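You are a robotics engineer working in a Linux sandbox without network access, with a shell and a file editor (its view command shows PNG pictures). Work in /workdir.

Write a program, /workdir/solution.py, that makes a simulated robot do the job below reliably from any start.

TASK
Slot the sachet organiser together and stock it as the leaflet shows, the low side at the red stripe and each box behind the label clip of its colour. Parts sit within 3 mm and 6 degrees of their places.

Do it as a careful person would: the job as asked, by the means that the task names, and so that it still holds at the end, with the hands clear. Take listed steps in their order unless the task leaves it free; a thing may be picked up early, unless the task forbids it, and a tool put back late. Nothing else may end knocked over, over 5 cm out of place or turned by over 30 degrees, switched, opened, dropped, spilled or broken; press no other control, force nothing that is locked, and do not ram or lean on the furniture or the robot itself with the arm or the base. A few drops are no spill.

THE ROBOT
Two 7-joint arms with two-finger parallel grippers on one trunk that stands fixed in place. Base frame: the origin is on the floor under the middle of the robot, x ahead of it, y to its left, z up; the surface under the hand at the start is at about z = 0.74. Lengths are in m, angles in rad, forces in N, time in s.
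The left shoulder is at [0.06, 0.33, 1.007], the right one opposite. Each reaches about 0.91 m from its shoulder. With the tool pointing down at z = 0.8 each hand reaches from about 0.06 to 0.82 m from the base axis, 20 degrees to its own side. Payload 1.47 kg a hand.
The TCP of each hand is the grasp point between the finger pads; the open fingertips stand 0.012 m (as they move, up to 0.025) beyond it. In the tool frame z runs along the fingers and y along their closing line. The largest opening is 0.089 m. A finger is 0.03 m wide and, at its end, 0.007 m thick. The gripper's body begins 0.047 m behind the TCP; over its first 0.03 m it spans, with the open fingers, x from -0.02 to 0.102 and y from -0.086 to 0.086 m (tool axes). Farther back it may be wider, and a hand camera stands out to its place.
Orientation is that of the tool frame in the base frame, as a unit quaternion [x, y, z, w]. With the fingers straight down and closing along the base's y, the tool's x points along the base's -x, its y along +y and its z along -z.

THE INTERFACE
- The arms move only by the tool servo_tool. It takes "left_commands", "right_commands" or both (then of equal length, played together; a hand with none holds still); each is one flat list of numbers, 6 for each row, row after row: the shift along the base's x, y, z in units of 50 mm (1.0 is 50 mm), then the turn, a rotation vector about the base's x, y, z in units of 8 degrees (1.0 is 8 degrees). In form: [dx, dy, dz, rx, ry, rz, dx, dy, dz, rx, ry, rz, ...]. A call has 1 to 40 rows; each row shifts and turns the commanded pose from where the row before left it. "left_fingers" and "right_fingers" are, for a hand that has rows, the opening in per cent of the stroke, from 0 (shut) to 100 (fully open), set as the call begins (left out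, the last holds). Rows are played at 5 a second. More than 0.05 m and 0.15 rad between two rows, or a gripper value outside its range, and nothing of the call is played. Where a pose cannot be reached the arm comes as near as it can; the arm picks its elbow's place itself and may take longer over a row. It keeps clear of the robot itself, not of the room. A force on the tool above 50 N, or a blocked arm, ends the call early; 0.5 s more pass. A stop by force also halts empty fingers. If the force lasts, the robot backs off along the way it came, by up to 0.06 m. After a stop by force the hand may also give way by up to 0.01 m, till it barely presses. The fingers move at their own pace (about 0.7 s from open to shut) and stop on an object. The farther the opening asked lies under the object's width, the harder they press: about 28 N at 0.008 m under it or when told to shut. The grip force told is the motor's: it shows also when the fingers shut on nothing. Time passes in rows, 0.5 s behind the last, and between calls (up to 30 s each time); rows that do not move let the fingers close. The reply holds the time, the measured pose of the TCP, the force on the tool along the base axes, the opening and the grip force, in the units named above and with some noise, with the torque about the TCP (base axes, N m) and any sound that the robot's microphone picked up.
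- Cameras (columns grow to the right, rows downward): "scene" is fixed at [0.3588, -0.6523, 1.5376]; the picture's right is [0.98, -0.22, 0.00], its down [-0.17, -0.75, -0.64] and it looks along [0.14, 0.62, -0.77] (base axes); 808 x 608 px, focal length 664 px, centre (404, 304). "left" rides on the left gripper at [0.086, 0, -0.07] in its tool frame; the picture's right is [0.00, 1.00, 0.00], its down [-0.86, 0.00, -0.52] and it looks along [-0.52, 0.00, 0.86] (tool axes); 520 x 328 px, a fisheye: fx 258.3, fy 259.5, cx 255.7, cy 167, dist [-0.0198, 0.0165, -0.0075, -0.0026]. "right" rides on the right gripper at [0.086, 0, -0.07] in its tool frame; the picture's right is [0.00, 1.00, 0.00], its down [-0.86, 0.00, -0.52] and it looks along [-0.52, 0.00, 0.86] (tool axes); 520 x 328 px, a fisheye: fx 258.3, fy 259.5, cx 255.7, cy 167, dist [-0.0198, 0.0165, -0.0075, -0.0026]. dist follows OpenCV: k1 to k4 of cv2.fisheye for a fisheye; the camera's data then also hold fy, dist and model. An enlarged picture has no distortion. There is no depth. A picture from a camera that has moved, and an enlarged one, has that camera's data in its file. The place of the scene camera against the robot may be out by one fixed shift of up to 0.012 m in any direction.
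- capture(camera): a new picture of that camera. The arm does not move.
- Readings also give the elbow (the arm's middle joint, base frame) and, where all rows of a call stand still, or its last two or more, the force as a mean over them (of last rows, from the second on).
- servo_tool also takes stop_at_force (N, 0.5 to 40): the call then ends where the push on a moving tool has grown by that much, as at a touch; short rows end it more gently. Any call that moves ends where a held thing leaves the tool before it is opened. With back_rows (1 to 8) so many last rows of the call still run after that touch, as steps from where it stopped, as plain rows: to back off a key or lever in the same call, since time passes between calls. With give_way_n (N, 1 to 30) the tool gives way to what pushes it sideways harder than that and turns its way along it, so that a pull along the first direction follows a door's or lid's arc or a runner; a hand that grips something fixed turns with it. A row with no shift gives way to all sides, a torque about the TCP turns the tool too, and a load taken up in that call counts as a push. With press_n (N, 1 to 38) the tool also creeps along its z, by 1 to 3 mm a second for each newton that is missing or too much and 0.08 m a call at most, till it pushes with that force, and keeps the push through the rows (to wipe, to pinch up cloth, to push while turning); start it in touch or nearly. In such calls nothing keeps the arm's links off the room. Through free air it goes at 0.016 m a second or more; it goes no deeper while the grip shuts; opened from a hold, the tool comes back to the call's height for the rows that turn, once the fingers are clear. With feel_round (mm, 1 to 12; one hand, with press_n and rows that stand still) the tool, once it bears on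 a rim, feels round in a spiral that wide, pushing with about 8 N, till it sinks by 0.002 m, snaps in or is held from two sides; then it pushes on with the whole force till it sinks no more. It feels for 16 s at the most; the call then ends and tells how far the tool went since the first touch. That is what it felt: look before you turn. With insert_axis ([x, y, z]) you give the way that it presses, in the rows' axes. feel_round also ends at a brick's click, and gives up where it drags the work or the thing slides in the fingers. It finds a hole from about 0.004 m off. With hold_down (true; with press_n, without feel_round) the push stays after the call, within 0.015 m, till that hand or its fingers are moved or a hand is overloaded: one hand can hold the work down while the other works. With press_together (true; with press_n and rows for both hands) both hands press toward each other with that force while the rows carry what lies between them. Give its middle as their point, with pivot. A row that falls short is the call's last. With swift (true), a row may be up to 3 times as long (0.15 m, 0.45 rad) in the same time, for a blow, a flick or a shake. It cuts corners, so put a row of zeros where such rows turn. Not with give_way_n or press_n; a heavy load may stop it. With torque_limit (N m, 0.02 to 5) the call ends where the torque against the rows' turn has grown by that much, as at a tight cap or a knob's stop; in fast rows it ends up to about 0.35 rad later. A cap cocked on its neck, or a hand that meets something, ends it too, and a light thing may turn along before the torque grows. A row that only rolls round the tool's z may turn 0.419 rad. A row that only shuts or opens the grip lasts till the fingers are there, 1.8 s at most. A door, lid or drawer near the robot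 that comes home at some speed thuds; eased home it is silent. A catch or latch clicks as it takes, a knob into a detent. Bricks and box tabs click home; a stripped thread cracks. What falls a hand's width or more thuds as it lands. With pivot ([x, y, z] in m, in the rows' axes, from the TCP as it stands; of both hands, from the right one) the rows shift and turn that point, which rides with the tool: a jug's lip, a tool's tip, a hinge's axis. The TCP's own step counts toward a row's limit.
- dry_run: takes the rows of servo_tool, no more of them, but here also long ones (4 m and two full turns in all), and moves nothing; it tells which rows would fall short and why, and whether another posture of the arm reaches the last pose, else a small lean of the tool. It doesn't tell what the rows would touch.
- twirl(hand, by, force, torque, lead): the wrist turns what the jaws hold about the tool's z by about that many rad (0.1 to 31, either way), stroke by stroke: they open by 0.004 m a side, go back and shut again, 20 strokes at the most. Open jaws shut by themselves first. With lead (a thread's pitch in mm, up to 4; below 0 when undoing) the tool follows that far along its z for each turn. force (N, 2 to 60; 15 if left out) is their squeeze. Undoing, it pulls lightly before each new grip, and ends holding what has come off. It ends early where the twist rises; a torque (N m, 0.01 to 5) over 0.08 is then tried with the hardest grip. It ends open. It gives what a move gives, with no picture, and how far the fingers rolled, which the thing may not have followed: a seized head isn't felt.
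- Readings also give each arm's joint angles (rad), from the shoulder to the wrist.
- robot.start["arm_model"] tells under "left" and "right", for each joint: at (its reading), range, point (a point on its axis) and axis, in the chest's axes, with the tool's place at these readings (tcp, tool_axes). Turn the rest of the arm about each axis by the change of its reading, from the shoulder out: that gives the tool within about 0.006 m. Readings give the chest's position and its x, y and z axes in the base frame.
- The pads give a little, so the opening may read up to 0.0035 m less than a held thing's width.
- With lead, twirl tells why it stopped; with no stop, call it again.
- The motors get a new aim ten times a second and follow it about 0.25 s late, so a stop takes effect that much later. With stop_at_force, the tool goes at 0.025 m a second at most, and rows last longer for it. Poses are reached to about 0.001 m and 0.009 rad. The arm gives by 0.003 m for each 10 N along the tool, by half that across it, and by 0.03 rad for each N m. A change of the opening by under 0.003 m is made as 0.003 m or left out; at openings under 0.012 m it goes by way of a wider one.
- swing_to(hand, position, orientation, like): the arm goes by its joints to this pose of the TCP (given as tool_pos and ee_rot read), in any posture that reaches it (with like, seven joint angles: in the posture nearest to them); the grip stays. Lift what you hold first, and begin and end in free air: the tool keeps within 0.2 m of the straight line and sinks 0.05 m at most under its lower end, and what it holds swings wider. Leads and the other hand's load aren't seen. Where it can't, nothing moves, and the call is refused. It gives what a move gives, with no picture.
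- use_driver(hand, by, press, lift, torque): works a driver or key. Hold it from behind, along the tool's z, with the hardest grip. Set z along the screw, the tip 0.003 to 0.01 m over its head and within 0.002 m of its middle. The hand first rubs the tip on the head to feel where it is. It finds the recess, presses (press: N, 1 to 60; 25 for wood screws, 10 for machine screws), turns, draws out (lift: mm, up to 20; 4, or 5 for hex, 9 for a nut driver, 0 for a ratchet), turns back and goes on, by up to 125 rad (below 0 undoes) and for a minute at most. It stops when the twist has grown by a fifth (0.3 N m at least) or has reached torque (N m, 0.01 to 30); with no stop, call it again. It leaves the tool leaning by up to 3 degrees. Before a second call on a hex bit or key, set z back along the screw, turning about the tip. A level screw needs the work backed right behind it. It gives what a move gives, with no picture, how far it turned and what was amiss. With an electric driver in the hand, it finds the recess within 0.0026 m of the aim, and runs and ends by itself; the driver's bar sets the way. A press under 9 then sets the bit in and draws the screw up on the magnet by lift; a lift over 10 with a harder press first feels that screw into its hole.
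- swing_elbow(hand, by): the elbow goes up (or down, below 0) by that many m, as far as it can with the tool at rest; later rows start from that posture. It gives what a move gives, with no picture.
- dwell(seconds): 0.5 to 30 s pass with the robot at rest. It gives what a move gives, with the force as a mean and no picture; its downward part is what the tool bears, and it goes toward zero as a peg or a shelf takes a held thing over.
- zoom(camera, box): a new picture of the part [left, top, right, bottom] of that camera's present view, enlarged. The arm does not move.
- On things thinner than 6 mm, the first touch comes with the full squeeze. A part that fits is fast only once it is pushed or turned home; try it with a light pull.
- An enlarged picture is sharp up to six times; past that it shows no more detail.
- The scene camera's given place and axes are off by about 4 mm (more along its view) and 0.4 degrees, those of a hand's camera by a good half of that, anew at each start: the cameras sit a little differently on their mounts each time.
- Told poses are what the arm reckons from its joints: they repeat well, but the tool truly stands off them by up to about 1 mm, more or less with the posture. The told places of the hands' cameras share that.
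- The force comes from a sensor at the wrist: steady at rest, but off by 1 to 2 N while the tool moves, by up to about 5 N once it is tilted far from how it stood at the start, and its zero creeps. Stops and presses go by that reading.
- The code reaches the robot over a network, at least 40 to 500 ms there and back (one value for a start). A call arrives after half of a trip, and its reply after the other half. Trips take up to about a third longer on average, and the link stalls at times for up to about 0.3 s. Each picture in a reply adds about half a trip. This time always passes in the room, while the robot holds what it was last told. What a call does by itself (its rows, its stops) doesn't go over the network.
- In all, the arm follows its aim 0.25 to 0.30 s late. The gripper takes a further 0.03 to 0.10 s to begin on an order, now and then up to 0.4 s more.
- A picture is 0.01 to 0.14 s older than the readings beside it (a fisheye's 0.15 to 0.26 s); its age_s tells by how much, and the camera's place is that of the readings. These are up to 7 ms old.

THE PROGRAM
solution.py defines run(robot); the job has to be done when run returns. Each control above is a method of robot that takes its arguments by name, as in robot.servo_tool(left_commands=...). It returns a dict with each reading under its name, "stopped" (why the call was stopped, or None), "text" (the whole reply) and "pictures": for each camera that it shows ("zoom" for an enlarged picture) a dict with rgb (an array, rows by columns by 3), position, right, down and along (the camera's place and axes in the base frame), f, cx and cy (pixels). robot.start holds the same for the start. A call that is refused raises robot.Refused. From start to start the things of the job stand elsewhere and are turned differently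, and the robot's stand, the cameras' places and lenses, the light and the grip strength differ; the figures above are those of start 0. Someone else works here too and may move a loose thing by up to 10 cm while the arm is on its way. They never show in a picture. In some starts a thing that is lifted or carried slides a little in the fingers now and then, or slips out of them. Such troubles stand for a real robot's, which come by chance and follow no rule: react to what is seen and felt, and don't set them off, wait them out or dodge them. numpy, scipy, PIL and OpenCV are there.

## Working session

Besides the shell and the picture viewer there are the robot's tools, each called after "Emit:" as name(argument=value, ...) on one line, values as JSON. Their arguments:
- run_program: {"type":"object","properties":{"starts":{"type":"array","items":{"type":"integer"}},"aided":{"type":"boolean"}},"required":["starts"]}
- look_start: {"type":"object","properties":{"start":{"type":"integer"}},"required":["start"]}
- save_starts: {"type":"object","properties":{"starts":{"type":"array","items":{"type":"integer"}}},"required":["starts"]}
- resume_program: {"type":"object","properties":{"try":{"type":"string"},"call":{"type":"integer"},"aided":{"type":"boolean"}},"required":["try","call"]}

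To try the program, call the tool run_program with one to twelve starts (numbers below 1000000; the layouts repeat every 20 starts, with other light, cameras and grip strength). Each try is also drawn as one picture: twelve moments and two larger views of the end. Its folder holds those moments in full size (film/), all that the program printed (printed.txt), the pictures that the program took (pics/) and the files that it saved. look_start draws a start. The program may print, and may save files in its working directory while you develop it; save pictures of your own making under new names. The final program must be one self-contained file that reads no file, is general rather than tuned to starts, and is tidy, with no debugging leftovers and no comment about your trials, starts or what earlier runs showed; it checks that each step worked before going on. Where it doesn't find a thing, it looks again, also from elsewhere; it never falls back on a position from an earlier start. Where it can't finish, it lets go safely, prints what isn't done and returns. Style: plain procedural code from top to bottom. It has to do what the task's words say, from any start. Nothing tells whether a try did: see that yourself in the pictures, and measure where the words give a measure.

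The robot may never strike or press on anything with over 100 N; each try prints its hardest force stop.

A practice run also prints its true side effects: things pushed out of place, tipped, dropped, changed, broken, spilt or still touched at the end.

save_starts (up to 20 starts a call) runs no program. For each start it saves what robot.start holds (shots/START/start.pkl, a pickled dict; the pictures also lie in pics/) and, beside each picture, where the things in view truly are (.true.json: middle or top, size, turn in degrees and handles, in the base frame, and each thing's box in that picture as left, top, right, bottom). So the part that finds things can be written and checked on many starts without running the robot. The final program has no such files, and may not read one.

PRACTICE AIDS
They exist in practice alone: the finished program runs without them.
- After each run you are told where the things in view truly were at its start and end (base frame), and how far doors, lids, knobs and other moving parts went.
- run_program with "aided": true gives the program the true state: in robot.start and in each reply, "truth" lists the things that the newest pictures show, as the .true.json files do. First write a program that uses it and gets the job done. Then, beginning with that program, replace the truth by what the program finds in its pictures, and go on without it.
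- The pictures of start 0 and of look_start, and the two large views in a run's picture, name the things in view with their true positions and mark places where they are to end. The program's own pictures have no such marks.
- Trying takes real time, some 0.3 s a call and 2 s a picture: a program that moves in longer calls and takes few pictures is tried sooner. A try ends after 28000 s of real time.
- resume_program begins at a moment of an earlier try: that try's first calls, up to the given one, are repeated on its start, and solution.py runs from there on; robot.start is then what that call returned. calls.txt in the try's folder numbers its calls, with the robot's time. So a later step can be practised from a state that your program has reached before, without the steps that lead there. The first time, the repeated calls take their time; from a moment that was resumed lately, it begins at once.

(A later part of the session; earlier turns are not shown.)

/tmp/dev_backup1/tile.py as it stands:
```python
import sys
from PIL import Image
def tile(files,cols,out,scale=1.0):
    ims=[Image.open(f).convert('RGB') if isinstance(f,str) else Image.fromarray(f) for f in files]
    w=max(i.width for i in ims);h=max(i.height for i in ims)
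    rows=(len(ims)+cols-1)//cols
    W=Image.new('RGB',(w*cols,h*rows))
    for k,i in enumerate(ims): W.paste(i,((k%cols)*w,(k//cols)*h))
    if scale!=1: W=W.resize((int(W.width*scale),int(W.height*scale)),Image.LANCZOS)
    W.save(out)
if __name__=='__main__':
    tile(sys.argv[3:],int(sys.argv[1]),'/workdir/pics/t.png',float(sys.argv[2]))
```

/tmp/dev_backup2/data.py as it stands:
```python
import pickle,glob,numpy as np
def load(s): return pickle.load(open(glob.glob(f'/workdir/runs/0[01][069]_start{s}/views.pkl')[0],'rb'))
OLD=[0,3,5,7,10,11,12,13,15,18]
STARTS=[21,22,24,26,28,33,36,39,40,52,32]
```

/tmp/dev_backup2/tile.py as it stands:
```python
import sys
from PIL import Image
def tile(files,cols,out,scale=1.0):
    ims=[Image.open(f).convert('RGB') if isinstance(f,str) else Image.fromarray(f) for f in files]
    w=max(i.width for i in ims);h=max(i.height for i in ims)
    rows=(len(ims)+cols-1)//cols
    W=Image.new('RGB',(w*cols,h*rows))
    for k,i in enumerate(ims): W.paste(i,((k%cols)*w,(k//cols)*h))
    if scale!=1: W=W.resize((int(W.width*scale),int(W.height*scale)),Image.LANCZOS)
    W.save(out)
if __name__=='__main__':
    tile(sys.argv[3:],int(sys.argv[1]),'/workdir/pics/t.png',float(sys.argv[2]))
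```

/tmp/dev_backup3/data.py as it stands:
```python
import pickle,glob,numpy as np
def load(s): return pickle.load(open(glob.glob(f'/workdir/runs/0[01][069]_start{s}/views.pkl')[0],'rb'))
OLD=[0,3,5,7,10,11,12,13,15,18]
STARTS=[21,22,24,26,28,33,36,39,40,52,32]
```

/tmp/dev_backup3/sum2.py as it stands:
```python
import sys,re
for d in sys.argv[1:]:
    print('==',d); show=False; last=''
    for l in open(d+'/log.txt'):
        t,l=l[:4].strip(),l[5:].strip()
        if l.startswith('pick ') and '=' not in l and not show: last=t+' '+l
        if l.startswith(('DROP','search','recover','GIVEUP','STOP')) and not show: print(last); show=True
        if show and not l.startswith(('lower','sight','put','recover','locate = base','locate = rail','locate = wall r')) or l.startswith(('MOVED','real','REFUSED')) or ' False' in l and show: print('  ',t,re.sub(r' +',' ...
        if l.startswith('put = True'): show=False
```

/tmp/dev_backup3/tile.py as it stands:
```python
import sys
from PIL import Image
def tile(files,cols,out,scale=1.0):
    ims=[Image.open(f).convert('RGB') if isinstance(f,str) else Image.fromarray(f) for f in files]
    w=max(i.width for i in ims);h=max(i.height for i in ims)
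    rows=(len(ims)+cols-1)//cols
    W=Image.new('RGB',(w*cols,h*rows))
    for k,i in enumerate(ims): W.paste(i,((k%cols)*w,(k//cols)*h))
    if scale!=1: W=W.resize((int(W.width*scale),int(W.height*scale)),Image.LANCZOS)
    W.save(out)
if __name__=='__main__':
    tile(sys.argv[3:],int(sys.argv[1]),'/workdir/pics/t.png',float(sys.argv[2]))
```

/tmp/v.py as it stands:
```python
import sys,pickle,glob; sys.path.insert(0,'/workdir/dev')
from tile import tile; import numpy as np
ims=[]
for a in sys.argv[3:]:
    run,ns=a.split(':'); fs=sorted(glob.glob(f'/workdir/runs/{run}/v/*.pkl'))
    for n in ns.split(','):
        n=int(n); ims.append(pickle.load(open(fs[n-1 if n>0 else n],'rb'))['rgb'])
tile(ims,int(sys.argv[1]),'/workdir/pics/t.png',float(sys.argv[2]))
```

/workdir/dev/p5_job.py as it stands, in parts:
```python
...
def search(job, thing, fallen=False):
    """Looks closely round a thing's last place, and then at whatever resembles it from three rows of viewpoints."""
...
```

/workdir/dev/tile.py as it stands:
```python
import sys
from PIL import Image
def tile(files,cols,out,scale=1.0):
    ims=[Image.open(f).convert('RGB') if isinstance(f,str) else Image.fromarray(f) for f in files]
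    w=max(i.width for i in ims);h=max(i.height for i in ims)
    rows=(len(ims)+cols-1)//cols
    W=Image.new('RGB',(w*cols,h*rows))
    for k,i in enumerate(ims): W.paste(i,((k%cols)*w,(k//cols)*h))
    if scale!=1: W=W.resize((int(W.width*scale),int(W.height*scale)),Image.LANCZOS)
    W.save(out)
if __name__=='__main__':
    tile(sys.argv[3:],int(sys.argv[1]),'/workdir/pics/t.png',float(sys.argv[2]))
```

Emit:
run_program(starts=[122,125], aided=true)

```text
start 122: the program ran to its end; ended at 841 s after 361 calls; force stops 0; side effects: none; picture: runs/020_start122/film.png
truly, at the start (base frame, m): organiser base middle [0.493, -0.101, 0.747], turned -97.0 degrees; sloping wall middle [0.594, -0.334, 0.797], turned -83.0 degrees; sloping wall middle [0.599, -0.374, 0.797], turned -83.0 degrees; sloping wall middle [0.604, -0.414, 0.797], turned -83.0 degrees; sloping wall middle [0.608, -0.454, 0.797], turned -83.0 degrees; low rail middle [0.525, 0.177, 0.769], turned -73.0 degrees; medium rail middle [0.564, 0.189, 0.778], turned -73.0 degrees; tall rail middle [0.602, 0.201, 0.787], turned -73.0 degrees; green label clip middle [0.324, -0.064, 0.751], turned -59.0 degrees; green tea box middle [0.386, 0.132, 0.777], turned -98.0 degrees; red label clip middle [0.408, -0.285, 0.751], turned -79.0 degrees; spiced tea box middle [0.436, -0.417, 0.777], turned -99.0 degrees; pink label clip middle [0.358, 0.048, 0.751], turned 144.0 degrees; sweetener box middle [0.425, 0.238, 0.777], turned -109.0 degrees; brown label clip middle [0.33, -0.123, 0.751], turned -112.0 degrees; sugar box middle [0.523, -0.572, 0.796], turned -95.0 degrees
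truly, at the end (base frame, m): organiser base middle [0.493, -0.101, 0.747], turned -97.0 degrees; sloping wall middle [0.481, -0.207, 0.795], turned -97.0 degrees; sloping wall middle [0.489, -0.136, 0.795], turned -97.0 degrees; sloping wall middle [0.497, -0.066, 0.795], turned -97.0 degrees; sloping wall middle [0.506, 0.005, 0.795], turned -97.0 degrees; low rail middle [0.436, -0.094, 0.779], turned -97.0 degrees; medium rail middle [0.493, -0.1, 0.788], turned -97.0 degrees; tall rail middle [0.55, -0.107, 0.797], turned -97.0 degrees; green label clip middle [0.445, -0.023, 0.797], turned 83.0 degrees; green tea box middle [0.474, -0.026, 0.791], turned 83.0 degrees; red label clip middle [0.437, -0.094, 0.797], turned -97.0 degrees; spiced tea box middle [0.465, -0.098, 0.791], turned 84.0 degrees; pink label clip middle [0.428, -0.164, 0.797], turned -97.0 degrees; sweetener box middle [0.455, -0.167, 0.791], turned 83.0 degrees; brown label clip middle [0.501, -0.029, 0.815], turned 83.0 degrees; sugar box middle [0.53, -0.032, 0.81], turned -96.0 degrees
The organiser is slotted together and stocked.

start 125: the program ran to its end; ended at 1904 s after 783 calls; force stops 0; side effects: none; picture: runs/020_start125/film.png
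truly, at the start (base frame, m): organiser base middle [0.528, 0.063, 0.747], turned 96.0 degrees; sloping wall middle [0.545, -0.199, 0.797], turned -119.0 degrees; sloping wall middle [0.525, -0.234, 0.797], turned -119.0 degrees; sloping wall middle [0.506, -0.269, 0.797], turned -119.0 degrees; sloping wall middle [0.487, -0.304, 0.797], turned -119.0 degrees; low rail middle [0.409, 0.372, 0.769], turned -90.0 degrees; medium rail middle [0.449, 0.372, 0.778], turned -90.0 degrees; tall rail middle [0.489, 0.372, 0.787], turned -90.0 degrees; green label clip middle [0.28, 0.107, 0.751], turned -35.0 degrees; green tea box middle [0.321, 0.276, 0.777], turned -87.0 degrees; red label clip middle [0.37, -0.095, 0.751], turned -92.0 degrees; spiced tea box middle [0.308, -0.332, 0.777], turned 154.0 degrees; pink label clip middle [0.271, 0.168, 0.751], turned -111.0 degrees; sweetener box middle [0.341, 0.406, 0.777], turned -82.0 degrees; brown label clip middle [0.354, 0.032, 0.751], turned 113.0 degrees; sugar box middle [0.297, -0.432, 0.796], turned 51.0 degrees
truly, at the end (base frame, m): organiser base middle [0.528, 0.062, 0.747], turned 96.0 degrees; sloping wall middle [0.524, 0.097, 0.795], turned 96.0 degrees; sloping wall middle [0.539, -0.044, 0.795], turned 96.0 degrees; sloping wall middle [0.516, 0.168, 0.795], turned 96.0 degrees; sloping wall middle [0.531, 0.027, 0.795], turned 96.0 degrees; low rail middle [0.585, 0.068, 0.779], turned 96.0 degrees; medium rail middle [0.528, 0.062, 0.788], turned 96.0 degrees; tall rail middle [0.471, 0.056, 0.797], turned 96.0 degrees; green label clip middle [0.592, -0.002, 0.797], turned -84.0 degrees; green tea box middle [0.321, 0.276, 0.777], turned -87.0 degrees; red label clip middle [0.584, 0.068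, 0.797], turned -84.0 degrees; spiced tea box middle [0.308, -0.332, 0.777], turned 154.0 degrees; pink label clip middle [0.577, 0.138, 0.797], turned 96.0 degrees; sweetener box middle [0.341, 0.406, 0.777], turned -82.0 degrees; brown label clip middle [0.536, -0.008, 0.815], turned 96.0 degrees; sugar box middle [0.32, -0.001, 0.796], turned 0.0 degrees
Stopped, because time. Not done: brown box, blue box, yellow box, green box, red box, pink box
```

```bash
cd /workdir; python3 dev/sum2.py runs/020_start122; python3 dev/sum2.py runs/020_start125 | head -50; grep -h "measure\|calibrate" runs/020_start122/log.txt | cut -c6- | sed 's/measure = //'
```

```text
== runs/020_start122
   FINAL worst [('brown box', 2.0), ('brown clip', 1.4), ('pink box', 1.2)] 1.0
   841 real 1155 s, calls 361, views 98
   The organiser is slotted together and stocked.
== runs/020_start125
220 pick tall rail left cost 0.0 grip [0 0 79] lean 0 call 92
   276 insert = False h 42.9 (-9.0 2.7 43.0|-1.3) tilt 1 [3.6 0.7 3.8]
   279 STOP call 110 force [468 56 876] [0 1 -0]
   288 insert = True h 3.6 (-0.5 1.6 4.0|-0.2) [3.7 0.5 -0.3]
767 pick blue box left cost 16.2 grip [-0 0 126] lean 0 call 317
   788 locate = blue box v92 False 0.00 err
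   788 fp blue box v90-92 0.21 mid [491 47 809] tilt 31
   804 fp blue box v90-95 0.36 mid [500 60 812] tilt 4
   821 locate = blue box v98 False 0.00 err
   821 fp blue box v96-98 0.42 mid [499 58 817] tilt 4
   841 fp blue box v96-101 0.42 mid [501 61 801] tilt 178
   879 locate = blue box v112 False 0.00/0.00 err
   879 fp blue box v110-112 0.23 mid [501 57 850] tilt 167
   896 fp blue box v110-115 0.32 mid [501 59 811] tilt 2
   934 locate = blue box v126 False 0.00/0.00 err
   934 fp blue box v124-126 0.24 mid [500 57 849] tilt 167
   952 fp blue box v124-129 0.35 mid [500 59 811] tilt 2
   991 locate = blue box v140 False 0.00/0.00 err
   991 fp blue box v138-140 0.34 mid [496 62 810] tilt 9
   1008 fp blue box v138-143 0.34 mid [501 59 811] tilt 2
   1008 search = blue box on None mid [501 61 801] tilt 178
   1008 pick = False w 88.9
   1008 pick brown box left cost 5.3 grip [-0 0 126] lean 0 call 433 by table
   1033 pick = True (-1.1 -0.3 -1.6|-0.7) w 51.3
   1033 set_down [0.32 -0 0.74]
   1051 set_down = None (-0.0 -1.0 0.0|0.0)
   1051 pick yellow box left cost 4.7 grip [-0 0 118] lean 0 call 444 by table
   1064 STOP call 448 force [492 131 878] [0 1 1]
   1081 fp yellow box v146-148 0.31 mid [491 130 811] tilt 3
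   1102 fp yellow box v146-151 0.38 mid [492 132 811] tilt 4
   1119 fp yellow box v152-154 0.58 mid [492 133 812] tilt 5
   1136 fp yellow box v152-157 0.54 mid [492 133 813] tilt 4
   1136 search = yellow box on None mid [492 133 813] tilt 4
   1136 pick = False w 88.5
   1136 pick yellow box right cost 6.8 grip [-0 0 126] lean 0 call 475
   1149 locate = yellow box v158 False 0.00 err
   1162 locate = yellow box v161 True 0.30 err
   1162 search = yellow box on None mid [494 132 813] tilt 4
   1170 STOP call 489 force [495 127 886] [-1 1 2]
   1191 fp yellow box v162-164 0.33 mid [491 131 810] tilt 5
   1207 fp yellow box v162-167 0.40 mid [490 132 810] tilt 5
   1224 fp yellow box v168-170 0.60 mid [490 132 813] tilt 6
   1240 fp yellow box v168-173 0.56 mid [492 132 812] tilt 3
   1240 search = yellow box on None mid [492 132 812] tilt 3
   1240 pick = False w 71.8
   1240 pick yellow box left cost 16.4 grip [-0 0 126] lean 0 call 516
   1249 locate = yellow box v174 False 0.00 err
   1259 locate = yellow box v177 True 0.36 err
   1259 search = yellow box on None mid [494 131 812] tilt 3
 calibrate = right 0.65 [ 0.94 -0.38  0.11 -0.03  0.02  0.02] (0.3 -0.0 0.0|-0.4)
 calibrate = left 0.61 [-1.05  0.26 -2.44 -0.02 -0.14 -0.08] (0.9 -0.1 0.0|-0.2)
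 wall 1 v29 True 0.80 (0.2 -0.4 -0.7|-0.0) true (1.0 -0.2 0.0|0.0)
 wall 2 v29 True 0.65 (0.1 0.0 -0.7|-0.0) true (0.3 0.3 0.0|0.0)
 wall 3 v29 True 0.67 (-0.2 0.3 -0.7|-0.0) true (-0.4 0.7 0.0|0.0)
 wall 4 v29 True 0.73 (0.3 0.3 -0.5|0.1) true (-0.0 0.3 0.0|1.0)
 tall rail v35 True 0.78 (0.6 0.4 -1.0|-0.0) true (0.0 0.4 0.0|0.0)
 medium rail v41 True 0.76 (0.4 0.1 -0.6|-0.0) true (0.9 1.1 -0.0|0.0)
 low rail v47 True 0.78 (0.6 0.2 0.2|0.0) true (0.9 0.7 0.0|0.0)
 blue clip v68 True 0.86 (-1.0 0.1 -0.2|0.2) true 
 green clip v68 True 0.86 (-1.0 0.3 -0.4|-0.0) true (-0.6 -0.1 0.0|0.0) tilt 1
 yellow clip v68 True 0.88 (0.1 -0.1 0.0|-0.2) true 
 pink clip v68 True 0.74 (-1.0 -0.4 -0.4|0.1) true (-0.5 0.2 0.0|0.0) tilt 1
 red clip v68 True 0.84 (0.6 -0.0 -0.5|0.1) true (0.1 -0.6 0.0|0.0) tilt 1
 brown clip v68 True 0.88 (-1.0 -0.2 -0.3|-0.4) true (-1.4 -0.8 0.0|0.0)
 header v74 True 0.67 (-0.7 0.1 -0.5|-0.2) true 
 blue box v86 True 0.82 (0.6 -1.2 0.0|-0.0) true 
 yellow box v86 True 0.70 (1.8 -2.4 -0.0|-0.0) true 
 brown box v86 True 0.70 (0.6 0.0 -0.0|-0.0) true (2.0 0.2 0.0|1.0)
 green box v98 True 0.74 (-1.2 1.2 0.0|0.0) true (-1.1 0.5 0.0|0.0)
 pink box v98 True 0.61 (-0.6 -1.2 0.0|0.0) true (-0.9 -1.2 0.0|0.0)
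 red box v98 True 0.78 (0.0 0.6 0.0|0.0) true (0.4 0.3 0.0|1.0)
```

```bash
cd /workdir; awk '$1>=690 && $1<=790' runs/020_start125/log.txt | cut -c1-150; python3 /tmp/v.py 3 0.8 020_start125:86,87,88,89,91,97
```

```text
 692 put = True (0.7 -0.8 0.0|-1.4)
 692 pick blue box left cost 2.2 grip [ -0.   0. 106.] lean 0 call 283 directly
 697  locate = blue box v80 True 0.67 err 
 705 pick = True  w 51.3
 705 put 
 710  locate = base v81 True 0.43/0.43 err (-0.2 0.0 0.0|-0.4)
 710  sight = hand  w 51.3
 716  locate = base v82 True 0.53 err (-0.7 0.8 0.0|-0.4)
 716  sight = hand  w 51.3
 724  lower = h 0.6
 724  insert = True h 0.6  [-1.2  1.8  5.9]
 727 put = True 
 727 pick yellow box left cost 2.0 grip [ -0.   0. 106.] lean 0 call 297 directly
 729  locate = yellow box v83 True 0.71 err 
 737 pick = True  w 51.3
 737 put 
 742  locate = base v84 True 0.53 err (0.0 0.8 0.0|-0.3)
 742  sight = hand  w 51.3
 745  locate = base v85 True 0.52 err (-0.5 0.9 0.0|-0.3)
 745  sight = hand  w 51.3
 753  lower = h 0.6
 753  insert = True h 0.6  [-0.5  1.1  4.1]
 756 put = True 
 756 inspect 
 767  locate = base v88 True 0.47/0.47 0.00 err (-0.6 0.8 0.0|-0.3)
 767  measure = blue box v88 True 0.84 (2.4 1.8 0.0|-0.0) true 
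 767  measure = yellow box v88 True 0.74 (-2.4 -0.6 0.0|-0.0) true 
 767  measure = brown box v88 True 0.73 (0.6 -0.6 -0.0|-2.0) true (0.5 -1.0 -0.0|0.0)
 767 pick blue box left cost 16.2 grip [ -0.   0. 126.] lean 0 call 317 directly
 778  locate = blue box v89 False 0.00 err 
 778  search blue box call 319
 788   locate = blue box v92 False 0.00 err 
 788   locate = base v92 True 0.51 err (-0.7 1.0 0.0|-0.3)
 788   fallen_pose = blue box v90-92 0.21 mid [491.  47. 809.] tilt 31
```

View /workdir/pics/t.png

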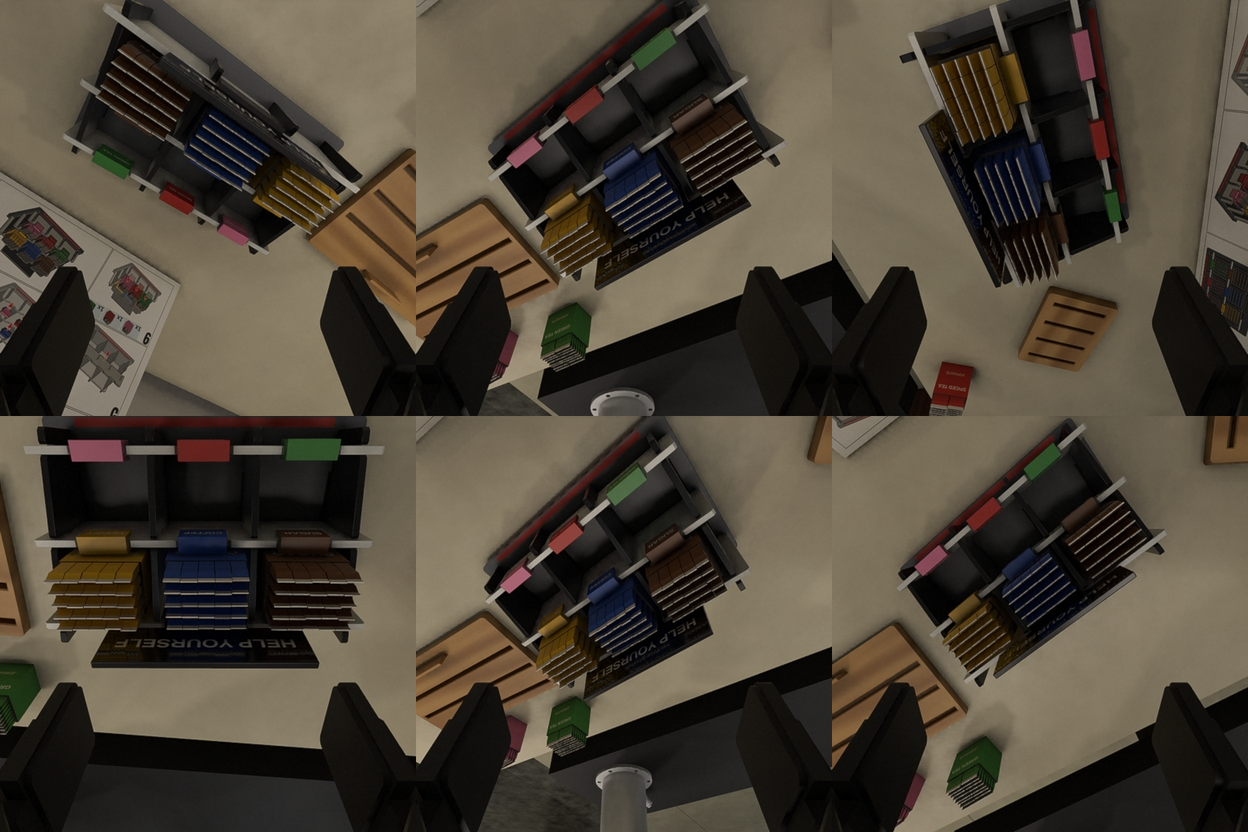

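```bash
cd /workdir; sed -n '283,296p' runs/020_start125/calls.txt | cut -c1-260; ls runs/020_start125 | head -20; python3 - <<'EOF'
exec(open('/workdir/dev/vis.py').read())
import json,glob
for f in glob.glob('/workdir/shots/0/pics/*scene.true.json'):
    d=json.load(open(f)); print(type(d), list(d.keys()) if isinstance(d,dict) else len(d)); L=d if isinstance(d,list) else d['things']; print(L[-1]); print(L[0])
EOF
```

```text
283 692.4 s servo_tool
284 695.2 s swing_to
285 696.9 s swing_to
286 697.1 s zoom
287 698.7 s servo_tool
288 703.5 s servo_tool
289 705.1 s servo_tool
290 710.0 s servo_tool
291 710.2 s zoom
292 715.5 s servo_tool
293 715.6 s zoom
294 721.3 s servo_tool
295 723.6 s servo_tool
296 725.1 s servo_tool
calls.txt
film
film.png
log.txt
pics
printed.txt
s
solution.py
v
<class 'dict'> ['time_s', 'things']
{'name': 'sugar box', 'centre': [0.556, -0.421, 0.796], 'size': [0.056, 0.04, 0.113], 'yaw': 163.0, 'tilt': 0, 'foot_top_z': [0.74, 0.853], 'box': [506, 502, 572, 575]}
{'name': 'organiser base', 'centre': [0.66, 0.043, 0.747], 'size': [0.25, 0.16, 0.014], 'yaw': 154.0, 'tilt': 0, 'foot_top_z': [0.74, 0.754], 'box': [411, 211, 578, 310]}
```

View /workdir/start0/pics/000_scene.png

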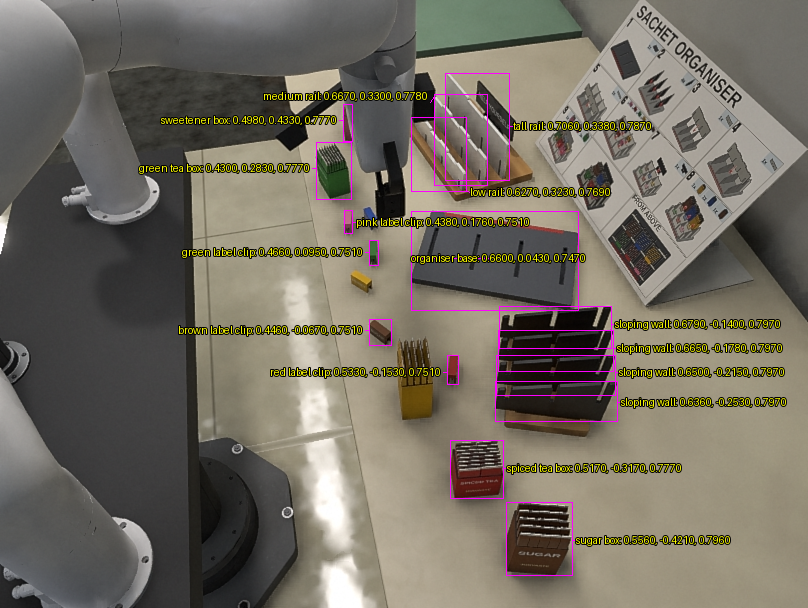

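```bash
cd /workdir; python3 - <<'EOF'
import re,glob
for f in sorted(glob.glob('runs/01[6-9]*/log.txt')+glob.glob('runs/020*/log.txt')):
    name=''
    for l in open(f):
        m=re.search(r'pick (.*?) (left|right) cost \S+ grip (.*) call',l)
        if m: name=m[1]; g=m[2][0]+' L'+m[3].split()[-1]; L=H=B=I=P=''
        if 'box' not in name: continue
        m=re.search(r'locate = .* box v\d+ True \S+.* err (\(.*?\))',l); L=m[1] if m else L
        m=re.search(r'pick = True (\(.*?\)).* w (\S+)',l)
        if m: P=m[1]+' w'+m[2][:2]
        m=re.search(r'locate = base .* err (\(.*?\))',l); B=m[1] if m else B
        m=re.search(r'sight = hand (\(.*?\))',l); H=m[1] if m else H
        m=re.search(r'insert = True h \S+ (\(.*?\))',l); I=m[1] if m else I
        m=re.search(r'put = True (\(.*?\))',l)
        if m: print(f[14:17],name[:3],g,'loc',L,'pick',P,'hov',H,'B',B,'ins',I,'put',m[1])
EOF
```

```text
41/ pin l L-10 loc (2.2 -1.7 0.0|-3.5) pick (0.1 -0.8 -0.5|-2.4) w52 hov (-0.0 -0.7 -0.6|-1.7) B (0.1 0.0 0.0|-0.7) ins  put (-0.6 -0.1 -0.0|-1.7)
41/ red r L-10 loc (0.6 -0.4 0.0|0.3) pick (-0.4 0.0 -0.0|0.5) w50 hov (0.1 0.5 -0.3|0.4) B (-0.2 0.2 0.0|-0.7) ins  put (-0.0 -0.3 -0.0|0.3)
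41/ gre l L-10 loc (0.5 0.5 0.0|-0.6) pick (0.6 0.4 -0.2|-0.6) w50 hov (0.0 0.1 0.6|-0.5) B (-0.2 -0.6 0.0|-0.7) ins  put (-1.1 0.4 -0.0|-0.7)
42/ bro r L0 loc (-0.5 -1.7 0.0|0.0) pick (-0.2 -1.6 -0.8|-0.1) w51 hov (-0.4 -2.3 -0.8|-0.1) B (1.3 -0.3 0.0|-0.1) ins  put (1.0 -2.6 -0.0|-0.1)
42/ red r L-10 loc (-1.4 0.2 0.0|0.2) pick (0.4 0.6 -0.6|0.1) w50 hov (-0.0 -0.3 -1.0|0.0) B (1.9 -0.6 0.0|0.0) ins  put (-0.9 1.4 -0.0|0.0)
42/ pin l L-10 loc (-1.3 -1.9 0.0|-3.2) pick (0.1 -1.2 -0.4|-0.2) w50 hov (0.3 -1.3 -0.9|0.4) B (0.9 -0.9 0.0|0.3) ins  put (1.1 -0.5 -0.0|0.3)
42/ gre l L-10 loc (-0.9 0.5 0.0|0.4) pick (-0.2 -0.2 -0.4|0.3) w50 hov (0.6 0.1 -0.0|0.0) B (0.8 -0.0 0.0|0.3) ins  put (-1.4 1.9 -0.0|-0.7)
43/ bro r L-10 loc (0.1 0.6 0.0|-0.2) pick (0.0 0.5 -0.6|0.1) w55 hov (0.3 -0.7 -0.5|0.2) B (0.7 -0.6 0.0|0.3) ins  put (0.3 0.0 0.0|0.3)
44/ bro r L0 loc (0.3 -0.8 0.0|0.3) pick (0.0 -0.9 -0.6|0.4) w51 hov (-0.1 -0.9 -0.8|0.4) B (-0.4 0.7 0.0|0.7) ins  put (-0.0 -2.6 0.0|0.7)
72/ bro r L0 loc (-0.9 1.0 0.0|0.1) pick (-0.0 0.9 -1.1|-0.3) w51 hov (-0.2 1.5 -0.9|0.2) B (-1.1 1.5 0.0|-0.6) ins (0.2 0.5 0.0|0.4) put (0.2 0.5 0.0|0.4)
72/ red l L10 loc (-0.5 1.0 0.0|0.1) pick (0.6 1.1 -0.5|0.1) w50 hov (0.6 1.2 -0.5|0.2) B (-0.3 0.9 0.0|-0.8) ins (0.3 0.5 -0.0|0.2) put (0.3 0.5 -0.0|0.2)
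72/ gre l L20 loc (-0.4 0.9 0.0|0.0) pick (0.7 0.9 -0.3|0.1) w50 hov (1.1 1.1 0.1|0.3) B (-0.0 0.4 0.0|-0.8) ins (0.0 0.3 -0.0|0.2) put (0.0 0.3 -0.0|0.2)
72/ pin l L10 loc (0.7 -0.6 0.0|-0.4) pick (0.7 -0.9 -0.2|0.3) w50 hov (-0.8 -0.8 -0.1|0.2) B (-0.4 1.2 0.0|-0.8) ins (-1.1 0.4 -0.0|0.2) put (-1.1 0.4 -0.0|0.2)
79/ bro r L0 loc (-1.1 0.5 0.0|0.3) pick (0.4 1.1 -1.2|0.2) w51 hov (-0.3 0.5 -1.4|-0.4) B (0.5 1.3 0.0|0.4) ins (-1.2 -0.0 0.0|-0.6) put (-1.2 -0.0 0.0|-0.6)
79/ gre r L10 loc (-2.1 -0.7 0.0|0.3) pick (0.2 0.6 -0.9|0.3) w50 hov (-0.0 0.0 -0.5|0.2) B (0.2 0.7 0.0|0.4) ins (0.1 1.0 0.0|0.4) put (0.1 1.0 0.0|0.4)
79/ red r L-10 loc (-0.4 0.9 0.0|1.1) pick (0.1 0.5 -0.2|0.2) w51 hov (-0.7 0.5 0.1|0.4) B (0.4 0.0 0.0|0.4) ins (-1.4 0.6 0.0|0.4) put (-1.4 0.6 0.0|0.4)
79/ pin r L-10 loc (-1.8 -1.0 0.0|0.8) pick (0.5 -1.4 -0.3|-0.2) w50 hov (0.3 -0.7 -0.8|0.2) B (0.3 -0.6 0.0|0.4) ins (0.9 -1.1 0.0|0.4) put (0.9 -1.1 0.0|0.4)
103 bro r L-10 loc (-1.3 -0.1 0.0|0.0) pick (0.1 -0.4 -0.5|1.1) w55 hov (0.2 0.2 -0.3|0.9) B (0.1 -1.2 0.0|0.6) ins (-2.2 0.5 0.0|0.6) put (-2.2 0.5 0.0|0.6)
103 pin r L20 loc (-0.7 1.1 0.0|-0.0) pick (-0.3 0.4 -0.0|0.0) w51 hov (0.1 0.5 -0.7|0.5) B (-0.2 -1.7 0.0|0.5) ins (-0.7 0.9 -0.0|0.5) put (-0.7 0.9 -0.0|0.5)
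103 red r L-10 loc (0.7 1.0 0.0|1.5) pick (0.1 0.9 -0.8|1.3) w51 hov (-0.6 0.8 -1.0|1.1) B (-0.0 -1.1 0.0|0.6) ins (-1.0 0.1 0.0|1.6) put (-1.0 0.1 0.0|0.6)
103 gre r L10 loc (-1.4 -1.9 0.0|0.0) pick (0.2 -1.6 -0.2|0.1) w50 hov (-0.4 -1.8 -0.2|0.4) B (-0.4 -1.9 0.0|0.6) ins (-1.4 -0.7 -0.0|0.6) put (-1.4 -0.7 -0.0|0.6)
104 gre r L-10 loc (0.4 1.0 0.0|-0.1) pick (0.7 1.1 -0.7|0.2) w50 hov (0.6 -1.9 -2.1|0.1) B (0.6 -0.3 0.0|0.2) ins (0.5 1.0 0.0|0.2) put (0.5 1.0 0.0|0.2)
122 bro r L0 loc (-0.3 -0.3 0.0|1.1) pick (-0.6 -0.5 -1.1|-0.2) w51 hov (-0.1 -1.0 -1.0|0.4) B (1.5 -0.1 0.0|-0.5) ins (0.2 -0.3 0.0|0.5) put (0.2 -0.3 0.0|0.5)
122 red r L-10 loc (-1.4 0.3 0.0|1.4) pick (-0.6 -0.7 -0.9|0.4) w51 hov (0.5 -0.6 -1.1|0.9) B (1.0 0.2 0.0|-0.5) ins (0.1 1.4 0.0|0.5) put (1.2 0.5 0.0|0.5)
122 pin l L-10 loc (-1.7 -0.9 0.0|0.6) pick (0.1 -1.8 -0.7|-0.5) w50 hov (-0.1 -1.9 -1.1|-0.2) B (1.1 -0.4 0.0|-0.2) ins (0.1 -1.8 0.0|-0.2) put (0.1 -1.8 0.0|-0.2)
122 gre l L-10 loc (-0.9 1.7 0.0|-0.0) pick (-0.0 0.5 -0.8|-0.1) w50 hov (0.2 1.2 -0.8|0.3) B (0.7 0.0 0.0|-0.2) ins (-0.5 0.8 0.0|-0.2) put (-0.5 0.8 0.0|-0.2)
125 bro r L-10 loc (1.8 -1.1 0.0|0.2) pick (-0.6 -0.7 -1.2|-0.7) w54 hov (-0.2 -1.1 -0.9|-1.1) B (0.1 -0.3 0.0|-0.4) ins (0.6 -1.8 0.0|-1.4) put (0.7 -0.8 0.0|-1.4)
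```

```bash
cd /workdir; awk '$1>=220 && $1<=304' runs/020_start125/log.txt | cut -c1-210; grep -c "" runs/020_start125/log.txt; grep -h "FEEL" runs/020_start12*/log.txt | cut -c1-200
```

```text
 220  locate = base v29 True 0.60 err (0.4 0.9 0.0|-0.3)
 220  measure = wall 1 v29 True 0.66 (-0.2 0.1 -0.5|0.1) true (-0.7 0.4 0.0|0.0)
 220  measure = wall 2 v29 True 0.66 (-0.1 0.1 -0.5|-0.0) true (-0.7 1.2 0.0|0.0)
 220  measure = wall 3 v29 True 0.77 (-0.3 -0.1 -0.2|0.4) true (-0.0 0.9 0.0|1.0)
 220  measure = wall 4 v29 True 0.63 (-0.1 0.2 -0.7|-0.0) true (-0.2 0.7 0.0|0.0)
 220 pick tall rail left cost 0.0 grip [ 0.  0. 79.] lean 0 call 92 directly
 227  locate = rail rack v30 True 0.55 err (-0.7 -0.3 0.0|-0.5)
 234 pick = True (0.3 0.6 0.1|-0.5) w 4.9
 234 put 
 242  locate = base v31 True 0.64 err (0.8 0.4 0.0|-0.2)
 242  sight = hand (-1.4 0.6 0.0|0.0) w 4.9
 243  locate = base v32 True 0.64 err (0.5 0.3 0.0|-0.3)
 243  sight = hand (-1.8 0.3 0.2|0.1) w 4.9
 243  STOP call 102 servo_tool force [472.  54. 875.] [-0.  1.  0.]
 253  lower = h 42.8
 253  FEEL ['the left tool went since the first touch: [-0.002, -0.0056, -0.0001]']
 276  insert = False h 42.9 (-9.0 2.7 43.0|-1.3) tilt 1 [3.6 0.7 3.8]
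 277  locate = base v33 True 0.64 err (-0.0 -0.0 0.0|-0.3)
 277  sight = hand (-1.1 -0.2 -0.8|0.1) tilt 1 w 4.9
 279  locate = base v34 True 0.64 err (0.2 0.2 0.0|-0.2)
 279  sight = hand (-2.2 -0.0 -1.6|0.0) tilt 1 w 4.9
 279  STOP call 110 servo_tool force [468.  56. 876.] [ 0.  1. -0.]
 288  lower = h 3.6
 288  insert = True h 3.6 (-0.5 1.6 4.0|-0.2) [ 3.7  0.5 -0.3]
 291 put = True (-0.6 0.6 0.0|-0.2)
 291 inspect 
 304  locate = base v37 True 0.61 err (0.5 0.1 0.0|-0.3)
 304  measure = tall rail v37 True 0.85 (-0.2 0.2 -0.1|0.0) true (-1.0 0.4 -0.0|0.0)
 304 pick medium rail left cost 0.2 grip [ 0.  0. 65.] lean 0 call 120 directly
415
 253  FEEL ['the left tool went since the first touch: [-0.002, -0.0056, -0.0001]']
```

```bash
cd /workdir; grep -h -B1 "STOP" runs/020_start122/log.txt | cut -c1-120 | head -30; echo; grep -h "STOP" runs/020_start125/log.txt | cut -c1-120 | head -8; sed -n '99,112p' runs/020_start125/calls.txt | tr '\n' ';'
```

```text
 243  STOP call 102 servo_tool force [472.  54. 875.] [-0.  1.  0.]
 279  STOP call 110 servo_tool force [468.  56. 876.] [ 0.  1. -0.]
1064  STOP call 448 servo_tool force [492. 131. 878.] [0. 1. 1.]
1170  STOP call 489 servo_tool force [495. 127. 886.] [-1.  1.  2.]
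1263  STOP call 527 servo_tool force [496. 127. 886.] [-0.  1.  1.]
1364  STOP call 568 servo_tool force [494. 126. 887.] [-1.  0.  2.]
1473  STOP call 608 servo_tool force [487. 129. 878.] [-1.  0.  2.]
1584  STOP call 648 servo_tool force [488. 129. 878.] [-0.  0.  2.]
99 241.7 s zoom;100 243.2 s servo_tool;101 243.4 s zoom;102 247.4 s servo_tool;103 253.1 s servo_tool;104 269.9 s servo_tool;105 275.6 s servo_tool;106 277.1 s servo_tool;107 277.3 s zoom;108 278.8 s servo_tool;109 278.9 s zoom;110 282.7 s servo_tool;111 288.4 s servo_tool;112 289.5 s servo_tool;
```

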